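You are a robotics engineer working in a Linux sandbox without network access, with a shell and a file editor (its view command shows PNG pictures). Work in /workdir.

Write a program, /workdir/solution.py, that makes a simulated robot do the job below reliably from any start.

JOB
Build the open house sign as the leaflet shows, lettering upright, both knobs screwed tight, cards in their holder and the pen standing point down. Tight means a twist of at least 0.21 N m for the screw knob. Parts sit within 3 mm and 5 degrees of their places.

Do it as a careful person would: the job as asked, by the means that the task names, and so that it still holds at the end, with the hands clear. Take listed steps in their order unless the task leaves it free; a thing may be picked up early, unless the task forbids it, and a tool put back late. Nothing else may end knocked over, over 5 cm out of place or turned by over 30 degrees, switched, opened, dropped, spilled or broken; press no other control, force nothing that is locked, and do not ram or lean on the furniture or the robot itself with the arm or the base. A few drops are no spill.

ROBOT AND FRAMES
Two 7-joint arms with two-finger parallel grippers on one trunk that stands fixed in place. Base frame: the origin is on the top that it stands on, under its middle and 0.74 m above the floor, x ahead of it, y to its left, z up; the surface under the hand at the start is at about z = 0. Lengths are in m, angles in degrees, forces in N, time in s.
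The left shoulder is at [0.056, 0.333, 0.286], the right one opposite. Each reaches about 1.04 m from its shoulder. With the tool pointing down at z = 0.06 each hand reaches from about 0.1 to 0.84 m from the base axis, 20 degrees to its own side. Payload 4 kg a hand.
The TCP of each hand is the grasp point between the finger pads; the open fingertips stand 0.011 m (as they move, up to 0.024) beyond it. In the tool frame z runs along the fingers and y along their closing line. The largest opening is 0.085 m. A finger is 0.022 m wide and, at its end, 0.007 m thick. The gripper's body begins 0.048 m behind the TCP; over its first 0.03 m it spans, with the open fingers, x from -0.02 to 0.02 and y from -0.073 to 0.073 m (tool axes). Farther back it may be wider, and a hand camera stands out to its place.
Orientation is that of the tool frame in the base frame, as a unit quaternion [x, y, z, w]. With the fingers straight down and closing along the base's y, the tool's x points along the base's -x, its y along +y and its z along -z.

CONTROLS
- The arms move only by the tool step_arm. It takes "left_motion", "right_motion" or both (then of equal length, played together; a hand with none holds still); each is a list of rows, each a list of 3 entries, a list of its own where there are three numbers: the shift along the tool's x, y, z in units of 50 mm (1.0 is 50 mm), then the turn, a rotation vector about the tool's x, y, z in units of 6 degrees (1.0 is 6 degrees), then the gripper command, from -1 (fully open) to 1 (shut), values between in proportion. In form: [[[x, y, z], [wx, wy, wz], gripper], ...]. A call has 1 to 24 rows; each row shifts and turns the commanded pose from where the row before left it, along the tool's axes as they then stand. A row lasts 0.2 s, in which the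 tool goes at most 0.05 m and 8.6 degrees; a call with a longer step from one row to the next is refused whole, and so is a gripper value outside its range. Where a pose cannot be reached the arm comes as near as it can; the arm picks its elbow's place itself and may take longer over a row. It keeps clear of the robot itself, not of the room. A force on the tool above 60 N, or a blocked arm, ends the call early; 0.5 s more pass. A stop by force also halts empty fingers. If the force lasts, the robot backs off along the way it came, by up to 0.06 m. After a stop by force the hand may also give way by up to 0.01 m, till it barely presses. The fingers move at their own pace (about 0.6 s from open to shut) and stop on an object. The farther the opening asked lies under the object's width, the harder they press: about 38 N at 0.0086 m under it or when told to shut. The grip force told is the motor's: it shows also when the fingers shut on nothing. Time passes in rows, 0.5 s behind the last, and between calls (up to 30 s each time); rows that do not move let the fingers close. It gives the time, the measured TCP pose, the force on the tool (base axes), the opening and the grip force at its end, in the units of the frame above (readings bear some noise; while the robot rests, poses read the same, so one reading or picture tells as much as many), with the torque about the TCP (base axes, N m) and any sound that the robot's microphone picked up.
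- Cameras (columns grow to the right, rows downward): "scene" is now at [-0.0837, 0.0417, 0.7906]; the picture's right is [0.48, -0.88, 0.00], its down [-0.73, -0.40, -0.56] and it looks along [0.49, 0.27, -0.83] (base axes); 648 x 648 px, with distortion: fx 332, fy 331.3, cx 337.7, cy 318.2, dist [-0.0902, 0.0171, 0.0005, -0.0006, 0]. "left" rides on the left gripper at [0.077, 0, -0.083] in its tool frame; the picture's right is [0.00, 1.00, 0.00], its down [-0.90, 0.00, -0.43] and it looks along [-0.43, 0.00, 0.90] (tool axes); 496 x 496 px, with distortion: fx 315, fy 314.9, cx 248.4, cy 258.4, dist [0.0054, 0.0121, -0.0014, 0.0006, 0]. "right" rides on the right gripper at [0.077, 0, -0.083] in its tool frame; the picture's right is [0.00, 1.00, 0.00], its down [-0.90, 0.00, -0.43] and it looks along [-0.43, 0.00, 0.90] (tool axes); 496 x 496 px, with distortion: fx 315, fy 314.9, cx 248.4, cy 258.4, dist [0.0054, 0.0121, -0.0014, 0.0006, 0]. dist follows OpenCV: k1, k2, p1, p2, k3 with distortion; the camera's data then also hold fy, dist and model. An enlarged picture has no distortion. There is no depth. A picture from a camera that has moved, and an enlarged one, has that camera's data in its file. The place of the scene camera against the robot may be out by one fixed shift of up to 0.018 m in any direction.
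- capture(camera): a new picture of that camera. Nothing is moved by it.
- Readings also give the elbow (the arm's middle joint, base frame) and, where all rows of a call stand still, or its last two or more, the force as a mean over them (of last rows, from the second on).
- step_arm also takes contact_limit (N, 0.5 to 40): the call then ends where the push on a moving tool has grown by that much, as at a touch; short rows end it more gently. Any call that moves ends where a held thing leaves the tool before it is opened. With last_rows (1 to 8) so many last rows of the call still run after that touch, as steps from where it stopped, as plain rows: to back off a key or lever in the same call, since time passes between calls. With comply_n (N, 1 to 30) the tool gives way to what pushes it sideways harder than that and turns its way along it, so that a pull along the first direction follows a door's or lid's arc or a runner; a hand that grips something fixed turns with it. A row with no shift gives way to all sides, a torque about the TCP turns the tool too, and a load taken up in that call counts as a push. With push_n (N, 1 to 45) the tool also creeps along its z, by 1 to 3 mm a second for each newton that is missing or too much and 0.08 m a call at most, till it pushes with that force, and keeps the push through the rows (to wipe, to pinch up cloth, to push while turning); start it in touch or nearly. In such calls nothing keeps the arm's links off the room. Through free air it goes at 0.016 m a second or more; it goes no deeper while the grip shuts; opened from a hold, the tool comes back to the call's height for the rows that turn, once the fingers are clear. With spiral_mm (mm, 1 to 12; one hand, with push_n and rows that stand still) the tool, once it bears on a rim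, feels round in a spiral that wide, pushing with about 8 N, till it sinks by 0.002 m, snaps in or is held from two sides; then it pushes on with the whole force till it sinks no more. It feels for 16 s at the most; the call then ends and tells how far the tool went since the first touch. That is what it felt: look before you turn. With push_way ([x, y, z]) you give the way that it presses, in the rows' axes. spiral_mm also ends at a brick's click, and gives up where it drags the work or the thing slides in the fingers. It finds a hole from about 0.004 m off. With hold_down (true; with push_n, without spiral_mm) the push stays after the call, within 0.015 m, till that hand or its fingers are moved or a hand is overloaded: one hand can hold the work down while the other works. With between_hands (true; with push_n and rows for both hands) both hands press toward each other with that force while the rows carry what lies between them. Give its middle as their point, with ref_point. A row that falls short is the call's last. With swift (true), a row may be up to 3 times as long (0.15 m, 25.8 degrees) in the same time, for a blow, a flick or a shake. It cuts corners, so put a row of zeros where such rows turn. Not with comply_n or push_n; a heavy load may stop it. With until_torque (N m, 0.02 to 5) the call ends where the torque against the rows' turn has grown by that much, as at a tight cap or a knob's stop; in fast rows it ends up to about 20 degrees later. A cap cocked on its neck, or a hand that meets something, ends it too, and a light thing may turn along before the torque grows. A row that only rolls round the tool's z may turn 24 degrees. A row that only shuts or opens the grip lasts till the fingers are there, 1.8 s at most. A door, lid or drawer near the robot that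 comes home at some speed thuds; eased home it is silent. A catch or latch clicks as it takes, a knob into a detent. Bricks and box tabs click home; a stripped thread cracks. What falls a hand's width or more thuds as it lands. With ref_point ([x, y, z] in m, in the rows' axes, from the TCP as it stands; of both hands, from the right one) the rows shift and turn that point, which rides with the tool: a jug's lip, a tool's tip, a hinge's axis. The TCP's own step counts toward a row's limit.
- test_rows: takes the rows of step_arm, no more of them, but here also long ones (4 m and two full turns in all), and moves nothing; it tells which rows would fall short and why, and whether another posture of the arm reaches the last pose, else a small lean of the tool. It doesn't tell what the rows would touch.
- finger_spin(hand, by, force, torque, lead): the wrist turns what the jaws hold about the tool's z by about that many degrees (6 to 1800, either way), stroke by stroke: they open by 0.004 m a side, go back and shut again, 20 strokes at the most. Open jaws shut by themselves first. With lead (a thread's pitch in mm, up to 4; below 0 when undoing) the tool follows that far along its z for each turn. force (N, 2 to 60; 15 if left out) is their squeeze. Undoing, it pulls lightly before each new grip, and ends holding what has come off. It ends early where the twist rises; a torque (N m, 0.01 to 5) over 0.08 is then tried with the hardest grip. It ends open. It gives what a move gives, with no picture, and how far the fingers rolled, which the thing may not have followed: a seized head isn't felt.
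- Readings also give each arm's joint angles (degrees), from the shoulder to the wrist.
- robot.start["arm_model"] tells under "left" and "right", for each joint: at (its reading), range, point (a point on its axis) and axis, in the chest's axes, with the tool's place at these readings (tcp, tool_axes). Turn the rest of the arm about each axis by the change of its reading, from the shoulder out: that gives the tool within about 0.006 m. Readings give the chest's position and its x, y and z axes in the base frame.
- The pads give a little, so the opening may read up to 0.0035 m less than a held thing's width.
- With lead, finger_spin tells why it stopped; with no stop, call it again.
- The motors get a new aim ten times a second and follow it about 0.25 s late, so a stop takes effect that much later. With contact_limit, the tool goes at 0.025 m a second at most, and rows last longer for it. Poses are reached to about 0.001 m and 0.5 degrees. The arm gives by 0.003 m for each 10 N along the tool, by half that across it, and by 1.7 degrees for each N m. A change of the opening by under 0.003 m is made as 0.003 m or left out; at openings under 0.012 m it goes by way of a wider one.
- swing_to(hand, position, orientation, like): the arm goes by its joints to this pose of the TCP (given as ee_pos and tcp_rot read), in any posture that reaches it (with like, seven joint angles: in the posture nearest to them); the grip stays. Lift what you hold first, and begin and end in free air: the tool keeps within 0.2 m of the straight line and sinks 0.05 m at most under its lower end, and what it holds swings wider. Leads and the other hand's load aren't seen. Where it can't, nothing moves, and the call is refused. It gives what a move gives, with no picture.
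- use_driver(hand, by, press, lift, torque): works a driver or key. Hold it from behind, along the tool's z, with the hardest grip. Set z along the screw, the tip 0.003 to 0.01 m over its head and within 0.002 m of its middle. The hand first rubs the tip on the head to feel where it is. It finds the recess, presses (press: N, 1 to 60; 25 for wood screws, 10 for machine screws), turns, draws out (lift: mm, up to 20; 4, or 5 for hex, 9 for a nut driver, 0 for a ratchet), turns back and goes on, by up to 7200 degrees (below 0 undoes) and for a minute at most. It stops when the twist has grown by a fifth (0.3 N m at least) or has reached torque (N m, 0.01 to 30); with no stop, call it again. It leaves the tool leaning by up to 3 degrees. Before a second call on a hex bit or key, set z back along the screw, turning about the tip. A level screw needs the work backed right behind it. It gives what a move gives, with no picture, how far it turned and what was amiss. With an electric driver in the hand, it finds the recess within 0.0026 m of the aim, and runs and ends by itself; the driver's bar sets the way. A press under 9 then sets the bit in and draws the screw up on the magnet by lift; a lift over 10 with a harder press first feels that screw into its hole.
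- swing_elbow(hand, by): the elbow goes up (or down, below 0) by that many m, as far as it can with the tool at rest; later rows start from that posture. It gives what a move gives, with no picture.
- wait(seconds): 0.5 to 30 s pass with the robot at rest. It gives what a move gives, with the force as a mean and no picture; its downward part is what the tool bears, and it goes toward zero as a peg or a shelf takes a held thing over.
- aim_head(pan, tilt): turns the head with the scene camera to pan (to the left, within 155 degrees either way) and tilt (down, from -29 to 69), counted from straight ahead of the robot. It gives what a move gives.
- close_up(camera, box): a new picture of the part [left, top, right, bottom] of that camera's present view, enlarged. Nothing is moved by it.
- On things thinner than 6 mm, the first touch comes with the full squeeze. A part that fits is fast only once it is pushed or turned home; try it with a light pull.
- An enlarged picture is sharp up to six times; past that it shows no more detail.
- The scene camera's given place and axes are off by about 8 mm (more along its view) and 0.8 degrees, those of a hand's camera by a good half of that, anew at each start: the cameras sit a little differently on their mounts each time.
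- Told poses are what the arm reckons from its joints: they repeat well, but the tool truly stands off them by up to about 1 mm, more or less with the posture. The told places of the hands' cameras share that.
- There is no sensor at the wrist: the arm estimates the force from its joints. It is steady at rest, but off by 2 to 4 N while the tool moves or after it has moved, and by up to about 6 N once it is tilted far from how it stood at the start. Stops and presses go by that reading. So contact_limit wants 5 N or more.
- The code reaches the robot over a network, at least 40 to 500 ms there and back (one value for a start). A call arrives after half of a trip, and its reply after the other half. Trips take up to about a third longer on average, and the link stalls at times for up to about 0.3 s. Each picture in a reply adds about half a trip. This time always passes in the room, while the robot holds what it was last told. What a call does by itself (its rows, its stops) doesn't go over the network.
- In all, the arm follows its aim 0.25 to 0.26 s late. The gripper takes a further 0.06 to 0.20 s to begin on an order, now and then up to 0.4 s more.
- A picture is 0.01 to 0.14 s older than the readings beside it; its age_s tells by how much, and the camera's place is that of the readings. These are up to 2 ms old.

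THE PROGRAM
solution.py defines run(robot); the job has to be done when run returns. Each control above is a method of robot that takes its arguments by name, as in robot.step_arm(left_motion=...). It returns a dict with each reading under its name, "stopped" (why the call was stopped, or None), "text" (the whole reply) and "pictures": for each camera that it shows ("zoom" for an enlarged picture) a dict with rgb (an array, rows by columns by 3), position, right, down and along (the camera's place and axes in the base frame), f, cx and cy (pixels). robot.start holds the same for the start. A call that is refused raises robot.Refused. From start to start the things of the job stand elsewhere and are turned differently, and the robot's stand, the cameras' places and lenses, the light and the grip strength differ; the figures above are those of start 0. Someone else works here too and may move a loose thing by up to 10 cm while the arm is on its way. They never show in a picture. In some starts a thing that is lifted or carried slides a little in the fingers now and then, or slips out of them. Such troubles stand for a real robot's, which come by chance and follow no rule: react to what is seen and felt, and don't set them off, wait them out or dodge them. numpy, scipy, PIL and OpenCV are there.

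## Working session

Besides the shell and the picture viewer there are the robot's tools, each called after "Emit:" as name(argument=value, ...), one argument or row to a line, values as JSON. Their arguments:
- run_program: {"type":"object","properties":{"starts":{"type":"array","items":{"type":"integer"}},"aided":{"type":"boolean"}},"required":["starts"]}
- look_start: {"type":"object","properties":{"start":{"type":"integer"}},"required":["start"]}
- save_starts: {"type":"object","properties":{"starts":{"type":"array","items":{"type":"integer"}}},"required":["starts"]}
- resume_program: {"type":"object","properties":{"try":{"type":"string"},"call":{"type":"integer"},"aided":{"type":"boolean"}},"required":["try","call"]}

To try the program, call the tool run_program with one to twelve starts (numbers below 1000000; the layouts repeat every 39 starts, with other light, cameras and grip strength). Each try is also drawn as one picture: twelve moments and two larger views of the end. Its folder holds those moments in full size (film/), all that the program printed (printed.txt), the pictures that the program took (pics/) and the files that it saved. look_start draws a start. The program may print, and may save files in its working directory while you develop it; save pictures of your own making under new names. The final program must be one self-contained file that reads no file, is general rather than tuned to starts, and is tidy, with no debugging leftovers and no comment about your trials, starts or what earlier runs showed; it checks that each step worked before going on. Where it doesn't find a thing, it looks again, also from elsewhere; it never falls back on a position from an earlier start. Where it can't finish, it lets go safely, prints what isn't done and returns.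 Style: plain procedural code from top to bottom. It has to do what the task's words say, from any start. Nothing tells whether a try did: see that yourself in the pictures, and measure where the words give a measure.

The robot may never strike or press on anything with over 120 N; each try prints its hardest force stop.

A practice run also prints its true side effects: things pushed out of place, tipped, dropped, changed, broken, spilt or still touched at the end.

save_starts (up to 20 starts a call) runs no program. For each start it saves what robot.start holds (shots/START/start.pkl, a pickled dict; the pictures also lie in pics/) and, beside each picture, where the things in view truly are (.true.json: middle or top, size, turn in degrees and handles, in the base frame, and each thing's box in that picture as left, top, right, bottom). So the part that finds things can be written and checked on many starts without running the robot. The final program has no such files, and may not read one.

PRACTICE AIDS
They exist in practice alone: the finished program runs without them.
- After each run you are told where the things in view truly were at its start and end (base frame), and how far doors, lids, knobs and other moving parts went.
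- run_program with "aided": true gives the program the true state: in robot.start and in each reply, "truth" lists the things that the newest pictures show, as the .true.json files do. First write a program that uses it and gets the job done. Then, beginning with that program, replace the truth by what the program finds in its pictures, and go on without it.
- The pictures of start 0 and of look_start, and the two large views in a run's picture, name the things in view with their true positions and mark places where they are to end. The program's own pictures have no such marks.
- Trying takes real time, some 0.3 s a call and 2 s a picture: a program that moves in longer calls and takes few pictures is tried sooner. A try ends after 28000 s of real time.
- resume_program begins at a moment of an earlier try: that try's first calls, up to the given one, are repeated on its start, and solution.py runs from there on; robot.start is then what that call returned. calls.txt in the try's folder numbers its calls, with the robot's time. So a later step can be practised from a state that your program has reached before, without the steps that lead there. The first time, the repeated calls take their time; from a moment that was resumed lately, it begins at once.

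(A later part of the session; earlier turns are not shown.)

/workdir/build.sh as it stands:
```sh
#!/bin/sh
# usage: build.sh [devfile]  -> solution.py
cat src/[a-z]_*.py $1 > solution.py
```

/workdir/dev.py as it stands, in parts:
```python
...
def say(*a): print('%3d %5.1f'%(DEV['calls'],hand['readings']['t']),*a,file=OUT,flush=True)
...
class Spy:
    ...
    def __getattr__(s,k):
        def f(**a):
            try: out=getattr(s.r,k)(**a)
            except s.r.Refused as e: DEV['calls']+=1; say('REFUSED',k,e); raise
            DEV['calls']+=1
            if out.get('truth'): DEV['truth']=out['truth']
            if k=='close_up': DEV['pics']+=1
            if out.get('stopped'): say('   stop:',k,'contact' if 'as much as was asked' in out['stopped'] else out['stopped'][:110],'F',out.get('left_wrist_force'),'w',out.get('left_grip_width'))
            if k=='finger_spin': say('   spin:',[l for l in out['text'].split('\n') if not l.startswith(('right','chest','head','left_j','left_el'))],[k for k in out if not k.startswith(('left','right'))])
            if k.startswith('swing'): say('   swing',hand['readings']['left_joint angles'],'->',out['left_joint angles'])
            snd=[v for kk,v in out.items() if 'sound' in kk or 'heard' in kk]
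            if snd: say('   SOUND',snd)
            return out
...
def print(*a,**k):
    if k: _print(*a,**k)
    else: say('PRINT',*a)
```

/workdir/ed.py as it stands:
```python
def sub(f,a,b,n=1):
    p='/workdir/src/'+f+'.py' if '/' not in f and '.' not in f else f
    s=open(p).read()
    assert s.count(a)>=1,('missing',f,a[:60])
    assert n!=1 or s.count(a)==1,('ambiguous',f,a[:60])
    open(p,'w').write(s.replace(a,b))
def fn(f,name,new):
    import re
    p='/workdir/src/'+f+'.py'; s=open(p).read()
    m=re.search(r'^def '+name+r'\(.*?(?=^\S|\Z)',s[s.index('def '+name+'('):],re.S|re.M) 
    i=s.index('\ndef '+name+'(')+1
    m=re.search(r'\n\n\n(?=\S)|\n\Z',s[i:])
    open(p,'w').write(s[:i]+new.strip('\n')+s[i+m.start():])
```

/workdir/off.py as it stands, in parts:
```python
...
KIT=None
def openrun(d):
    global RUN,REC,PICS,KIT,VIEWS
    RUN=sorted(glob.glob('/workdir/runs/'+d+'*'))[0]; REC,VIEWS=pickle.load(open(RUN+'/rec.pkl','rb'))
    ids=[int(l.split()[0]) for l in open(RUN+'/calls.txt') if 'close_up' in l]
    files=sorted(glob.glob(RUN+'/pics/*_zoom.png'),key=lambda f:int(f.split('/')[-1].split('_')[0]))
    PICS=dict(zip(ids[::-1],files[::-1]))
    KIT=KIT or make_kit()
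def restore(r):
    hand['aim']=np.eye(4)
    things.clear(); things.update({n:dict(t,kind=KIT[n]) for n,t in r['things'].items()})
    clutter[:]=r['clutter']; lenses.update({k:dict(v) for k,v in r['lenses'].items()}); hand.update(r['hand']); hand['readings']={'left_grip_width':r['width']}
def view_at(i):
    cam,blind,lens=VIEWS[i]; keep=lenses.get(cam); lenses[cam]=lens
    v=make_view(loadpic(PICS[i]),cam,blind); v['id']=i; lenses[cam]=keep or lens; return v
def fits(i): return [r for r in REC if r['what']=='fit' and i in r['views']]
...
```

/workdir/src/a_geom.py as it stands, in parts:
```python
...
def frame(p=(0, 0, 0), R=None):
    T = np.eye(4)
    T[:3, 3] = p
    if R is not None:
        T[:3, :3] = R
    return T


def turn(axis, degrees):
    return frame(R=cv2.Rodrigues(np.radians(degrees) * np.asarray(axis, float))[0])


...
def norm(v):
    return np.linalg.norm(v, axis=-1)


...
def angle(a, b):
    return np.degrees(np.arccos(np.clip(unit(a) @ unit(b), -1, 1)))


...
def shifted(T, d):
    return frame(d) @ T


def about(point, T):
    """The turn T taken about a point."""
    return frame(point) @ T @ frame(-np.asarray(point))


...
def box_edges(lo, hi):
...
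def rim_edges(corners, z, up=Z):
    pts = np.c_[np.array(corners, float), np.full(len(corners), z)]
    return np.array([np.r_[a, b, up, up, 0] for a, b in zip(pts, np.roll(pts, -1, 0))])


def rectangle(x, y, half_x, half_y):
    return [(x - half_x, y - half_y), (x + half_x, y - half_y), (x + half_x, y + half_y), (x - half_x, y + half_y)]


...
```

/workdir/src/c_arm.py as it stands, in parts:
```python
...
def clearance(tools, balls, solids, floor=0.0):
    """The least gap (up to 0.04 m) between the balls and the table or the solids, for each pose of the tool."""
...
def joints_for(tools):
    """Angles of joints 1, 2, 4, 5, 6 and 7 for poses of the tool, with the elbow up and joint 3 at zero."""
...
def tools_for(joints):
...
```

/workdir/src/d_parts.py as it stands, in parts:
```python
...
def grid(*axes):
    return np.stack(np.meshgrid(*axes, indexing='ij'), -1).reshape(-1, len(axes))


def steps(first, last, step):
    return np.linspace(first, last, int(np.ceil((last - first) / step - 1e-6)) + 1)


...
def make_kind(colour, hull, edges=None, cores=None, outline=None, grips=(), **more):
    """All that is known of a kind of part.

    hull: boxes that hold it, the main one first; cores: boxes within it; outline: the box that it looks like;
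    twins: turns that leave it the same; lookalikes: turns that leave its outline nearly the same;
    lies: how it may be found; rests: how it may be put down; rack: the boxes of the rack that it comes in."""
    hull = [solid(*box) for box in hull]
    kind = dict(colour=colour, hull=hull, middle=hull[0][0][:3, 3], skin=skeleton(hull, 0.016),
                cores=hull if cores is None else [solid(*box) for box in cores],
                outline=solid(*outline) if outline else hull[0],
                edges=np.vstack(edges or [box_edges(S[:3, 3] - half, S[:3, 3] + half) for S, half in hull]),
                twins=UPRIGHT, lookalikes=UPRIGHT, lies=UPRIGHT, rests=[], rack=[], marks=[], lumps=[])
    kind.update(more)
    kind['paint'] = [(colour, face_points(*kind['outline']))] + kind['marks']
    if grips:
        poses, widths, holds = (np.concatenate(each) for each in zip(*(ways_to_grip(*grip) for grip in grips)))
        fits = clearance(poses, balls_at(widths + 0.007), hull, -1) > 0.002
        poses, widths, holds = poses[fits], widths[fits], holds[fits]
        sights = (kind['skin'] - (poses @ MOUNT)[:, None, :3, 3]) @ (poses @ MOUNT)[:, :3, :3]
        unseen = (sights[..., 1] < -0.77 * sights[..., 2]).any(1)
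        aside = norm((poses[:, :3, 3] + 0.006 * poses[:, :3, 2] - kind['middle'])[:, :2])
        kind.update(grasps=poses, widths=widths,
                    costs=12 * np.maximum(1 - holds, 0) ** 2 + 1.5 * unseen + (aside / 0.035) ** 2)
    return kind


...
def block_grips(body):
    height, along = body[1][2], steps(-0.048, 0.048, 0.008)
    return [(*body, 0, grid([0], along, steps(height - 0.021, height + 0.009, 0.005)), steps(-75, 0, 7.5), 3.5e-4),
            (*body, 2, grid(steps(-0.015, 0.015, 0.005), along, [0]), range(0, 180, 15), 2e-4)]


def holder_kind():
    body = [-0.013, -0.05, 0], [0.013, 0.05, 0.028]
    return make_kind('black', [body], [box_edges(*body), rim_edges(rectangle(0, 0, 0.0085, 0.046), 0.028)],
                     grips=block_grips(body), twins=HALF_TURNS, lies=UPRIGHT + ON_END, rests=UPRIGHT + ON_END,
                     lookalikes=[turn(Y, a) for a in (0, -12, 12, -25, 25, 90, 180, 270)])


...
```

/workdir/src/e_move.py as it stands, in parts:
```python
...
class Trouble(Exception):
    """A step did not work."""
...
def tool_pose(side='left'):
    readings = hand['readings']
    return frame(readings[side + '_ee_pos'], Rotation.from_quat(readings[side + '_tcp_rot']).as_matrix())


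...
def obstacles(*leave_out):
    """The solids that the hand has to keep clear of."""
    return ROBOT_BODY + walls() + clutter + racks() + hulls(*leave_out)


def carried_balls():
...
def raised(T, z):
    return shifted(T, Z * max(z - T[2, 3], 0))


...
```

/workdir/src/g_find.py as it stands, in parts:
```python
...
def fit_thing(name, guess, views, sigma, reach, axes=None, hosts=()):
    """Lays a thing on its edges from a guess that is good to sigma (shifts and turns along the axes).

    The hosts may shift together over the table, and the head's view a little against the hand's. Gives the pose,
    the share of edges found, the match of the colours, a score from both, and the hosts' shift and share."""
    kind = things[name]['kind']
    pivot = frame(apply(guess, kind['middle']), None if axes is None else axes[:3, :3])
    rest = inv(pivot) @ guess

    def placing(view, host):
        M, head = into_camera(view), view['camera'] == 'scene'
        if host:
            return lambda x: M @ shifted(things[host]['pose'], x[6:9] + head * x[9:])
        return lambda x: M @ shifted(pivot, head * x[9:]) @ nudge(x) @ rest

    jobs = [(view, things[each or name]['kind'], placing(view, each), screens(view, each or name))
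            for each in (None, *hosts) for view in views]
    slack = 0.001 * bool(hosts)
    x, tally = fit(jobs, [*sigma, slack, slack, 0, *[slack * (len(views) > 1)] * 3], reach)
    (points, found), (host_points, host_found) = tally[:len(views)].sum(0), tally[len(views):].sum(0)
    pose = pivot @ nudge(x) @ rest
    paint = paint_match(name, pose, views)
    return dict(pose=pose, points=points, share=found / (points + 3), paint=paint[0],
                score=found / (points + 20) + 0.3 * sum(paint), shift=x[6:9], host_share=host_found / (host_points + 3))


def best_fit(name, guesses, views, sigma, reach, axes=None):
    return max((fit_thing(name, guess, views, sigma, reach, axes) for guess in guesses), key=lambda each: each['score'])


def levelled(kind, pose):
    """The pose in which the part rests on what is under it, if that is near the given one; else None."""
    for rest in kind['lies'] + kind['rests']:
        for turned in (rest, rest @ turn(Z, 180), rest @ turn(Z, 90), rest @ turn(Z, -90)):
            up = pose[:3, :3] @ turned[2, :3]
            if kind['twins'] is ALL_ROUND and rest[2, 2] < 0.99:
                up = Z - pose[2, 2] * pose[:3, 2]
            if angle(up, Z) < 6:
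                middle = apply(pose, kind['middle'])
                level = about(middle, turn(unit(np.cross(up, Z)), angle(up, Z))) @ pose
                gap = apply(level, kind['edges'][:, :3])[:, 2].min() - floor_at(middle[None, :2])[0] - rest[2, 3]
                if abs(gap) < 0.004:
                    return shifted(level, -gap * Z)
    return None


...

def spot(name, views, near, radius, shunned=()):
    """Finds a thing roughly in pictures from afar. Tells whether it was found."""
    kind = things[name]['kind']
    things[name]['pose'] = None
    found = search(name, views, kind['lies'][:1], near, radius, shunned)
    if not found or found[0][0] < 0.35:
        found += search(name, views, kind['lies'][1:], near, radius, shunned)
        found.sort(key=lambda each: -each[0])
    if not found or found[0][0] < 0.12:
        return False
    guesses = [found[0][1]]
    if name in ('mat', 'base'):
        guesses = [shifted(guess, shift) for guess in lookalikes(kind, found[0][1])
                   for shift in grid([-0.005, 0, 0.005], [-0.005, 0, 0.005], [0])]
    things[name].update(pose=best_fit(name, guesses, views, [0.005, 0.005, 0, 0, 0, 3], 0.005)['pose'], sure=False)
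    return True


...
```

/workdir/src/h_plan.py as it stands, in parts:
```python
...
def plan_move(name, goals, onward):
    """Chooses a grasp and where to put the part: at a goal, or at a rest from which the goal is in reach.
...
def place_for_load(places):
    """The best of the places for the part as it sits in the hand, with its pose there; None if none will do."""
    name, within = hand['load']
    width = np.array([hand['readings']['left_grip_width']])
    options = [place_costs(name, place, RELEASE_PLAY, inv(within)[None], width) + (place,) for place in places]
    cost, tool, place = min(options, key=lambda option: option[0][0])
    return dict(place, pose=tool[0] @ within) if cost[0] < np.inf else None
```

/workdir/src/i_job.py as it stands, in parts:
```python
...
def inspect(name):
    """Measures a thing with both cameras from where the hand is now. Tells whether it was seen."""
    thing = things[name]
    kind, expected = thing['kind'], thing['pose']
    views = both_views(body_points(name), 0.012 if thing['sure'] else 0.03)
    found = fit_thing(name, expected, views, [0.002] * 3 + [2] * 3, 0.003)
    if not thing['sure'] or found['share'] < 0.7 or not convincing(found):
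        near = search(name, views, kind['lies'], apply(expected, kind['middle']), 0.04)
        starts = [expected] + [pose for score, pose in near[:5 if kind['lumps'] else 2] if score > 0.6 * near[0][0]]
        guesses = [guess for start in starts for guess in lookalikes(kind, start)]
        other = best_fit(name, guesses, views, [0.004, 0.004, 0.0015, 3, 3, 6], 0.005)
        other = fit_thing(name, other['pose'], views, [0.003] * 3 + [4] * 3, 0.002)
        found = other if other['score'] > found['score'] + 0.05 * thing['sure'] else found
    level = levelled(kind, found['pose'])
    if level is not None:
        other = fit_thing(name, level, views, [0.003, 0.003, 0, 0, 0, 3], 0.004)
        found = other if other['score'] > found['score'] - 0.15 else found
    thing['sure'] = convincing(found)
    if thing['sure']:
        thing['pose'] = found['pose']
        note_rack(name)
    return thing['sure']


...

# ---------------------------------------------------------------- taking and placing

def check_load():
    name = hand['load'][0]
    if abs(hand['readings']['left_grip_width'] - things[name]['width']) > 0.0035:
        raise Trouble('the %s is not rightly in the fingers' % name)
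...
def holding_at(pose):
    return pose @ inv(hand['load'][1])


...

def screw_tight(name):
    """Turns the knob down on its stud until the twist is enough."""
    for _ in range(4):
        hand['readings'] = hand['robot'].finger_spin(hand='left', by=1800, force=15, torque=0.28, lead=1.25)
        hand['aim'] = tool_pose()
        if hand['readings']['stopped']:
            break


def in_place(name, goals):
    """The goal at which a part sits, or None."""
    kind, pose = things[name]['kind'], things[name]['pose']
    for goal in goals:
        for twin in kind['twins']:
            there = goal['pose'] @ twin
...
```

```bash
cd /workdir && cat runs/019*/log.txt | cut -c1-220; cat runs/019*/printed.txt | tail -5
```

```text
open yaw -61.3 tz 0.09 F [-0.2, -0.4, -0.7] 0.0448 0.2 [-90.0, 87.0, 2.0, -62.0, -90.0] 
free back yaw -61.2 tz 0.0 F [0.2, -0.1, 0.4] 0.0448 0.0 [-90.0, 87.0, 2.0, -62.0, -90.0] 
free back yaw -1.1 tz 0.14 F [-0.6, -0.4, -1.8] 0.0448 0.1 [-90.0, 87.0, 2.0, -62.0, -90.0] 
free fwd yaw -6.2 tz 0.11 F [0.5, -0.1, -1.3] 0.0448 0.1 [-90.0, 87.0, 2.0, -62.0, -90.0] 
shut yaw -6.2 tz 0.12 F [0.2, -1.1, -1.3] 0.0295 25.1 [-90.0, 87.0, 2.0, -62.0, -90.0] 
fwd 3 yaw -8.8 tz 0.33 F [0.2, -0.9, -1.0] 0.0295 24.6 [] 
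fwd 6 yaw -11.6 tz 0.43 F [-0.4, -0.8, -1.4] 0.0295 24.7 [] 
fwd 9 yaw -14.6 tz 0.48 F [-0.6, -3.1, -0.4] 0.03 25.0 [-90.0, 86.0, -1.0, -62.0, -90.0] 
fwd 12 yaw -17.8 tz 0.44 F [0.3, -2.9, -0.1] 0.03 24.3 [] 
fwd 15 yaw -20.5 tz 0.48 F [0.5, -3.3, -0.5] 0.03 24.6 [] 
fwd 18 yaw -23.9 tz 0.37 F [0.0, -3.0, -1.3] 0.03 24.9 [-90.0, 86.0, -3.0, -62.0, -90.0] 
fwd 21 yaw -26.8 tz 0.25 F [0.3, -2.7, 0.3] 0.0295 24.5 [] 
fwd 24 yaw -29.8 tz 0.37 F [0.2, -0.7, 0.1] 0.0295 24.9 [] 
fwd 27 yaw -32.7 tz 0.36 F [0.7, -2.8, -0.7] 0.0295 24.5 [-90.0, 86.0, -4.0, -62.0, -90.0] 
fwd 30 yaw -35.6 tz 0.37 F [1.4, -4.2, -0.6] 0.03 24.9 [] 
fwd 33 yaw -38.5 tz 0.32 F [0.7, -1.2, 0.0] 0.03 25.3 [] 
fwd 36 yaw -41.7 tz 0.34 F [0.6, -1.9, -0.4] 0.03 24.6 [-90.0, 86.0, -5.0, -62.0, -90.0] 
fwd 39 yaw -44.7 tz 0.24 F [0.5, -0.4, -0.4] 0.03 24.5 [] 
fwd 42 yaw -47.6 tz 0.23 F [1.5, -0.3, -0.9] 0.0295 25.0 [] 
fwd 45 yaw -50.6 tz 0.24 F [1.0, -1.0, 0.5] 0.0295 25.1 [-90.0, 86.0, -6.0, -62.0, -90.0] 
fwd 48 yaw -53.5 tz 0.2 F [1.6, -0.3, -0.2] 0.0295 24.9 [] 
fwd 51 yaw -56.7 tz 0.35 F [1.6, -1.3, -0.3] 0.03 24.7 [] 
fwd 54 yaw -59.8 tz 0.22 F [-0.3, -1.6, -0.8] 0.03 25.4 [-90.0, 85.0, -7.0, -62.0, -90.0] 
fwd 57 yaw -62.8 tz 0.21 F [-0.6, -1.8, -1.1] 0.03 25.2 [] 
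fwd 60 yaw -65.9 tz 0.12 F [-0.4, -0.8, -0.5] 0.03 25.6 [] 
fwd 63 yaw -68.7 tz 0.14 F [-0.7, -1.0, -0.7] 0.0295 24.7 [-90.0, 86.0, -8.0, -62.0, -90.0] 
fwd 66 yaw -71.9 tz 0.25 F [0.7, -0.2, -0.6] 0.0295 24.6 [] 
fwd 69 yaw -74.9 tz 0.23 F [0.9, -0.8, -0.6] 0.0295 24.9 [] 
fwd 72 yaw -77.5 tz 0.2 F [0.2, -0.8, -0.4] 0.03 24.6 [-90.0, 85.0, -9.0, -62.0, -90.0] 
fwd 75 yaw -80.7 tz 0.2 F [1.1, 0.2, 0.6] 0.03 25.0 [] 
fwd 78 yaw -83.7 tz 0.21 F [0.8, -0.1, -0.3] 0.03 24.8 [] 
fwd 81 yaw -86.7 tz 0.19 F [1.0, -0.5, 0.1] 0.0295 24.9 [-90.0, 86.0, -9.0, -62.0, -90.0] 
fwd 84 yaw -89.8 tz 0.32 F [1.1, -1.2, 0.5] 0.0295 24.2 [] 
fwd 87 yaw -92.6 tz 0.28 F [-0.3, -0.4, -0.5] 0.0295 25.1 [] 
fwd 90 yaw -95.5 tz 0.27 F [1.1, 0.5, -0.3] 0.03 24.4 [-90.0, 85.0, -10.0, -62.0, -90.0] 
```

```bash
cd /workdir
cat > t1.py <<'E'
exec(open('off.py').read())
openrun('018')
for pid,k in ((431,0),(439,0),(423,0)):
    r=fits(pid)[k]; restore(r); views=[view_at(i) for i in r['views']]
    pose=fits(pid)[-1]['result']['pose']
    if pose[2,2]<0: pose=pose@about(KIT['holder']['middle'],turn(Y,180))
    body=[-0.013,-0.05,0],[0.013,0.05,0.028]
    for dims in ([(hx,0.046) for hx in (0.0075,0.008,0.0085,0.009,0.0095)],[(0.008,hy) for hy in (0.0445,0.045,0.0455,0.046,0.0465,0.047)]):
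      res=[]
      for hx,hy in dims:
        things['holder']['kind']=dict(KIT['holder'],edges=np.vstack([box_edges(*body),rim_edges(rectangle(0,0,hx,hy),0.028)]))
        f=fit_thing('holder',pose,views,[0.001]*3+[1]*3,0.001); res.append('%.4f %.4f %.2f'%(hx,hy,f['share']))
      print(pid,res)
r=[r for r in REC if r['what']=='plan' and r['name']=='holder'][1]; restore(r)
plan=plan_move('holder',r['goals'],{})
hand['aim']=shifted(plan['tool'],0.043*Z); hand['load']='holder',inv(plan['tool'])@things['holder']['pose']; hand['readings']={'left_grip_width':0.026}
place=place_for_load([plan['place']]); goal=holding_at(shifted(place['pose'],place['way'][-1]+0.006*Z))
for z in np.arange(0.07,0.5,0.04):
    ends=np.array([raised(hand['aim'],z),raised(goal,z)]); j=joints_for(ends); ac=tools_for(np.linspace(*j,50))
    print('%.2f'%z,j.round(0).tolist(),clearance(ac,carried_balls(),obstacles('holder')).min())
E
python t1.py
```

```text
431 ['0.0075 0.0460 0.78', '0.0080 0.0460 0.82', '0.0085 0.0460 0.82', '0.0090 0.0460 0.76', '0.0095 0.0460 0.73']
431 ['0.0080 0.0445 0.76', '0.0080 0.0450 0.78', '0.0080 0.0455 0.81', '0.0080 0.0460 0.82', '0.0080 0.0465 0.79', '0.0080 0.0470 0.75']
439 ['0.0075 0.0460 0.73', '0.0080 0.0460 0.79', '0.0085 0.0460 0.77', '0.0090 0.0460 0.74', '0.0095 0.0460 0.69']
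439 ['0.0080 0.0445 0.74', '0.0080 0.0450 0.75', '0.0080 0.0455 0.80', '0.0080 0.0460 0.79', '0.0080 0.0465 0.74', '0.0080 0.0470 0.73']
423 ['0.0075 0.0460 0.74', '0.0080 0.0460 0.77', '0.0085 0.0460 0.78', '0.0090 0.0460 0.75', '0.0095 0.0460 0.71']
423 ['0.0080 0.0445 0.78', '0.0080 0.0450 0.74', '0.0080 0.0455 0.76', '0.0080 0.0460 0.77', '0.0080 0.0465 0.80', '0.0080 0.0470 0.82']
0.07 [[57.0, 62.0, 68.0, -12.0, 97.0, -25.0], [-61.0, 41.0, 115.0, -24.0, 66.0, -10.0]] -1.0
0.11 [[57.0, 59.0, 68.0, -12.0, 100.0, -26.0], [-61.0, 39.0, 115.0, -23.0, 68.0, -11.0]] -1.0
0.15 [[57.0, 56.0, 67.0, -13.0, 104.0, -27.0], [-61.0, 34.0, 113.0, -23.0, 74.0, -13.0]] -1.0
0.19 [[57.0, 53.0, 65.0, -13.0, 109.0, -28.0], [-61.0, 29.0, 111.0, -22.0, 80.0, -16.0]] -1.0
0.23 [[57.0, 50.0, 63.0, -13.0, 114.0, -29.0], [-61.0, 25.0, 109.0, -22.0, 87.0, -19.0]] -1.0
0.27 [[57.0, 48.0, 59.0, -14.0, 119.0, -30.0], [-61.0, 21.0, 105.0, -22.0, 93.0, -21.0]] 0.010111337691545486
0.31 [[57.0, 46.0, 55.0, -15.0, 125.0, -32.0], [-61.0, 18.0, 102.0, -22.0, 100.0, -24.0]] 0.04
0.35 [[57.0, 45.0, 49.0, -16.0, 131.0, -34.0], [-61.0, 16.0, 97.0, -23.0, 106.0, -27.0]] 0.04
0.39 [[57.0, 45.0, 42.0, -18.0, 138.0, -37.0], [-61.0, 14.0, 92.0, -24.0, 113.0, -29.0]] 0.04
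0.43 [[57.0, 46.0, 33.0, -22.0, 146.0, -42.0], [-61.0, 13.0, 86.0, -25.0, 119.0, -33.0]] 0.04
0.47 [[57.0, 50.0, 18.0, -31.0, 156.0, -53.0], [-61.0, 12.0, 79.0, -27.0, 126.0, -36.0]] 0.04
```

```bash
cd /workdir && cat > e1.py <<'E'
exec(open('ed.py').read())
sub('d_parts',"rectangle(0, 0, 0.0085, 0.046), 0.028)],\n                     grips=block_grips(body),","rectangle(0, 0, 0.0081, 0.046), 0.028)],\n                     grips=block_grips(body), bias=0.1,")
sub('d_parts',"rack=[], marks=[], lumps=[])","rack=[], marks=[], lumps=[], bias=0.0)")
sub('d_parts',"""    lies: how it may be found; rests: how it may be put down; rack: the boxes of the rack that it comes in.""","""    lies: how it may be found; rests: how it may be put down; rack: the boxes of the rack that it comes in;
    marks: spots of another colour; lumps: its convex pieces; bias: how much upright poses are favoured.""")
sub('g_find',"""                score=found / (points + 20) + 0.3 * sum(paint), shift=x[6:9], host_share=found_h""".replace("found_h","host_found / (host_points + 3))"),"""                score=found / (points + 20) + 0.3 * sum(paint) + kind['bias'] * (pose[2, 2] > 0.8),
                shift=x[6:9], host_share=host_found / (host_points + 3))""")
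fn('e_move','route','''
def lifted(T, z):
    """The pose raised toward a height, as far as the wrist can keep the tool's attitude."""
    poses = np.array([raised(T, height) for height in steps(T[2, 3], max(z, T[2, 3]), 0.01)])
    joints = joints_for(poses)
    easy = (joints[:, 4] < 114) & (joints[:, 2] > 8) & (joints[:, 2] < 143) & (np.abs(joints[:, 3]) < 120)
    return poses[max(np.argmin(np.r_[easy, False]) - 1, 0)]


def route(goal):
    """The lowest clear way to a pose: straight up, across by the joints, in an arch if need be, straight down."""
    start, balls = hand['aim'], carried_balls()
    solids = obstacles(hand['load'] and hand['load'][0])
    best, best_gap = None, 0.003
    for arch, z in grid([0, 12, 24], steps(min(start[2, 3], goal[2, 3], 0.55), 0.56, 0.015)):
        ends = np.array([lifted(start, z), lifted(goal, z)])
        joints = joints_for(ends)
        count = 2 + int(max(np.abs(joints[1] - joints[0]).max() / 2, norm(ends[1, :3, 3] - ends[0, :3, 3]) / 0.01))
        joints = np.linspace(*joints, count)
        joints[:, 1] -= arch * np.sin(np.linspace(0, np.pi, count))
        across = tools_for(joints)
        gap = clearance(across, balls, solids).min()
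        if gap > best_gap + 0.0002 * arch and np.allclose(across[[0, -1]], ends, atol=1e-4):
            best, best_gap = [ends[0], *across[3:-2:3], ends[1]], gap
        if best_gap > 0.02:
            break
    if best is None:
        raise Trouble('there is no clear way for the arm')
    return best
''')
fn('i_job','screw_tight','''
def screw_tight(name):
    """Turns the knob down on its stud, until twice running the twist is reached."""
    tight = False
    for _ in range(8):
        spun = hand['robot'].finger_spin(hand='left', by=90 if tight else 1800, force=15, torque=TWIST, lead=PITCH)
        hand['readings'] = spun
        hand['aim'] = tool_pose()
        reached = 'torque asked' in (spun['stopped'] or '')
        if tight and reached:
            return
        tight = reached
    raise Trouble('the %s does not get tight' % name)
''')
sub('i_job',"# ---------------------------------------------------------------- taking and placing\n","# ---------------------------------------------------------------- taking and placing\n\nTWIST, PITCH = 0.29, 1.25  # N m, mm\n\n")
sub('i_job',"""        other = best_fit(name, guesses, views, [0.004, 0.004, 0.0015, 3, 3, 6], 0.005)
""","""        other = best_fit(name, guesses, views, [0.004, 0.004, 0.0015, 3, 3, 6], 0.005)
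        other = best_fit(name, neighbours(kind, other['pose']), views, [0.004, 0.004, 0.0015, 3, 3, 6], 0.005)
""")
sub('g_find',"def spot(name,","""def neighbours(kind, pose):
    \"\"\"Poses that a fit may have missed: slid along the part's length, and the same laid level.\"\"\"
    level = levelled(kind, pose, 30, 0.01)
    length = np.eye(3)[np.argmax(kind['outline'][1])]
    return [each @ frame(slide * length) for each in [pose] + [level] * (level is not None)
            for slide in (0, -0.005, 0.005, -0.011, 0.011)]


def spot(name,""")
sub('g_find',"def levelled(kind, pose):","def levelled(kind, pose, lean=6, height=0.004):")
sub('g_find',"if angle(up, Z) < 6:","if angle(up, Z) < lean:")
sub('g_find',"if abs(gap) < 0.004:","if abs(gap) < height:")
sub('dev.py',"say('   spin:',[l for l in out['text'].split('\\n') if not l.startswith(('right','chest','head','left_j','left_el'))],[k for k in out if not k.startswith(('left','right'))])","say('   spin:',out.get('fingers rolled'),out['left_ee_pos'],out['left_ft_torque'])")
E
python e1.py; ./build.sh dev.py; echo "018 400" > resume.txt
```

```text
(no output)
```

Emit:
resume_program(
  try="018_start7",
  call=400,
  aided=true,
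)

```text
start 7: the program ran to its end; ended at 1393 s after 405 calls; force stops 0; side effects: none; picture: runs/020_start7/film.png
truly, at the start (base frame, m): grooved post middle [0.455, 0.69, 0.101], turned -90.0 degrees; grooved post middle [0.455, 0.6, 0.101], turned 90.0 degrees; green sign strip middle [0.325, 0.645, 0.023], turned -90.0 degrees; red sign panel middle [0.39, 0.645, 0.051], turned -90.0 degrees; blue sign strip middle [0.26, 0.645, 0.023], turned -90.0 degrees; cap rail middle [0.43, 0.39, 0.025], turned -90.0 degrees; card holder middle [0.207, 0.004, 0.014], turned 148.0 degrees; business card pack middle [0.34, 0.105, 0.034], turned -90.0 degrees; guest pen middle [0.425, 0.155, 0.072], turned -90.0 degrees; screw knob middle [0.229, 0.169, 0.023], turned -148.0 degrees; screw knob middle [0.44, 0.237, 0.023], turned 60.0 degrees; studio microphone middle [0.45, -0.188, 0.069], turned -90.0 degrees; sign parts board middle [0.355, 0.39, 0.017], turned -90.0 degrees; white lead middle [0.362, -0.203, 0.003]; sign leaflet middle [0.614, 0.402, 0.133], turned -91.0 degrees; sign base middle [0.295, 0.39, 0.021], turned -90.0 degrees
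truly, at the end (base frame, m): grooved post middle [0.33, 0.488, 0.109], turned -93.0 degrees; grooved post middle [0.33, 0.292, 0.109], turned 87.0 degrees; green sign strip middle [0.33, 0.39, 0.049], turned -90.0 degrees; red sign panel middle [0.33, 0.39, 0.107], turned -90.0 degrees; blue sign strip middle [0.33, 0.39, 0.165], turned -90.0 degrees; cap rail middle [0.33, 0.389, 0.187], turned -90.0 degrees; card holder middle [0.265, 0.43, 0.041], turned -90.0 degrees; business card pack middle [0.266, 0.43, 0.057], turned 90.0 degrees; guest pen middle [0.425, 0.155, 0.072], turned -118.0 degrees; screw knob middle [0.33, 0.292, 0.21], turned 2.0 degrees; screw knob middle [0.33, 0.488, 0.21], turned -78.0 degrees; desk camera middle [0.45, -0.313, 0.051], turned -90.0 degrees; white plug middle [0.345, -0.322, 0.006], turned 180.0 degrees; white plug middle [0.379, -0.322, 0.006], turned -180.0 degrees; blue plug middle [0.313, -0.322, 0.006], turned 180.0 degrees; studio microphone middle [0.45, -0.188, 0.069], turned -90.0 degrees
```

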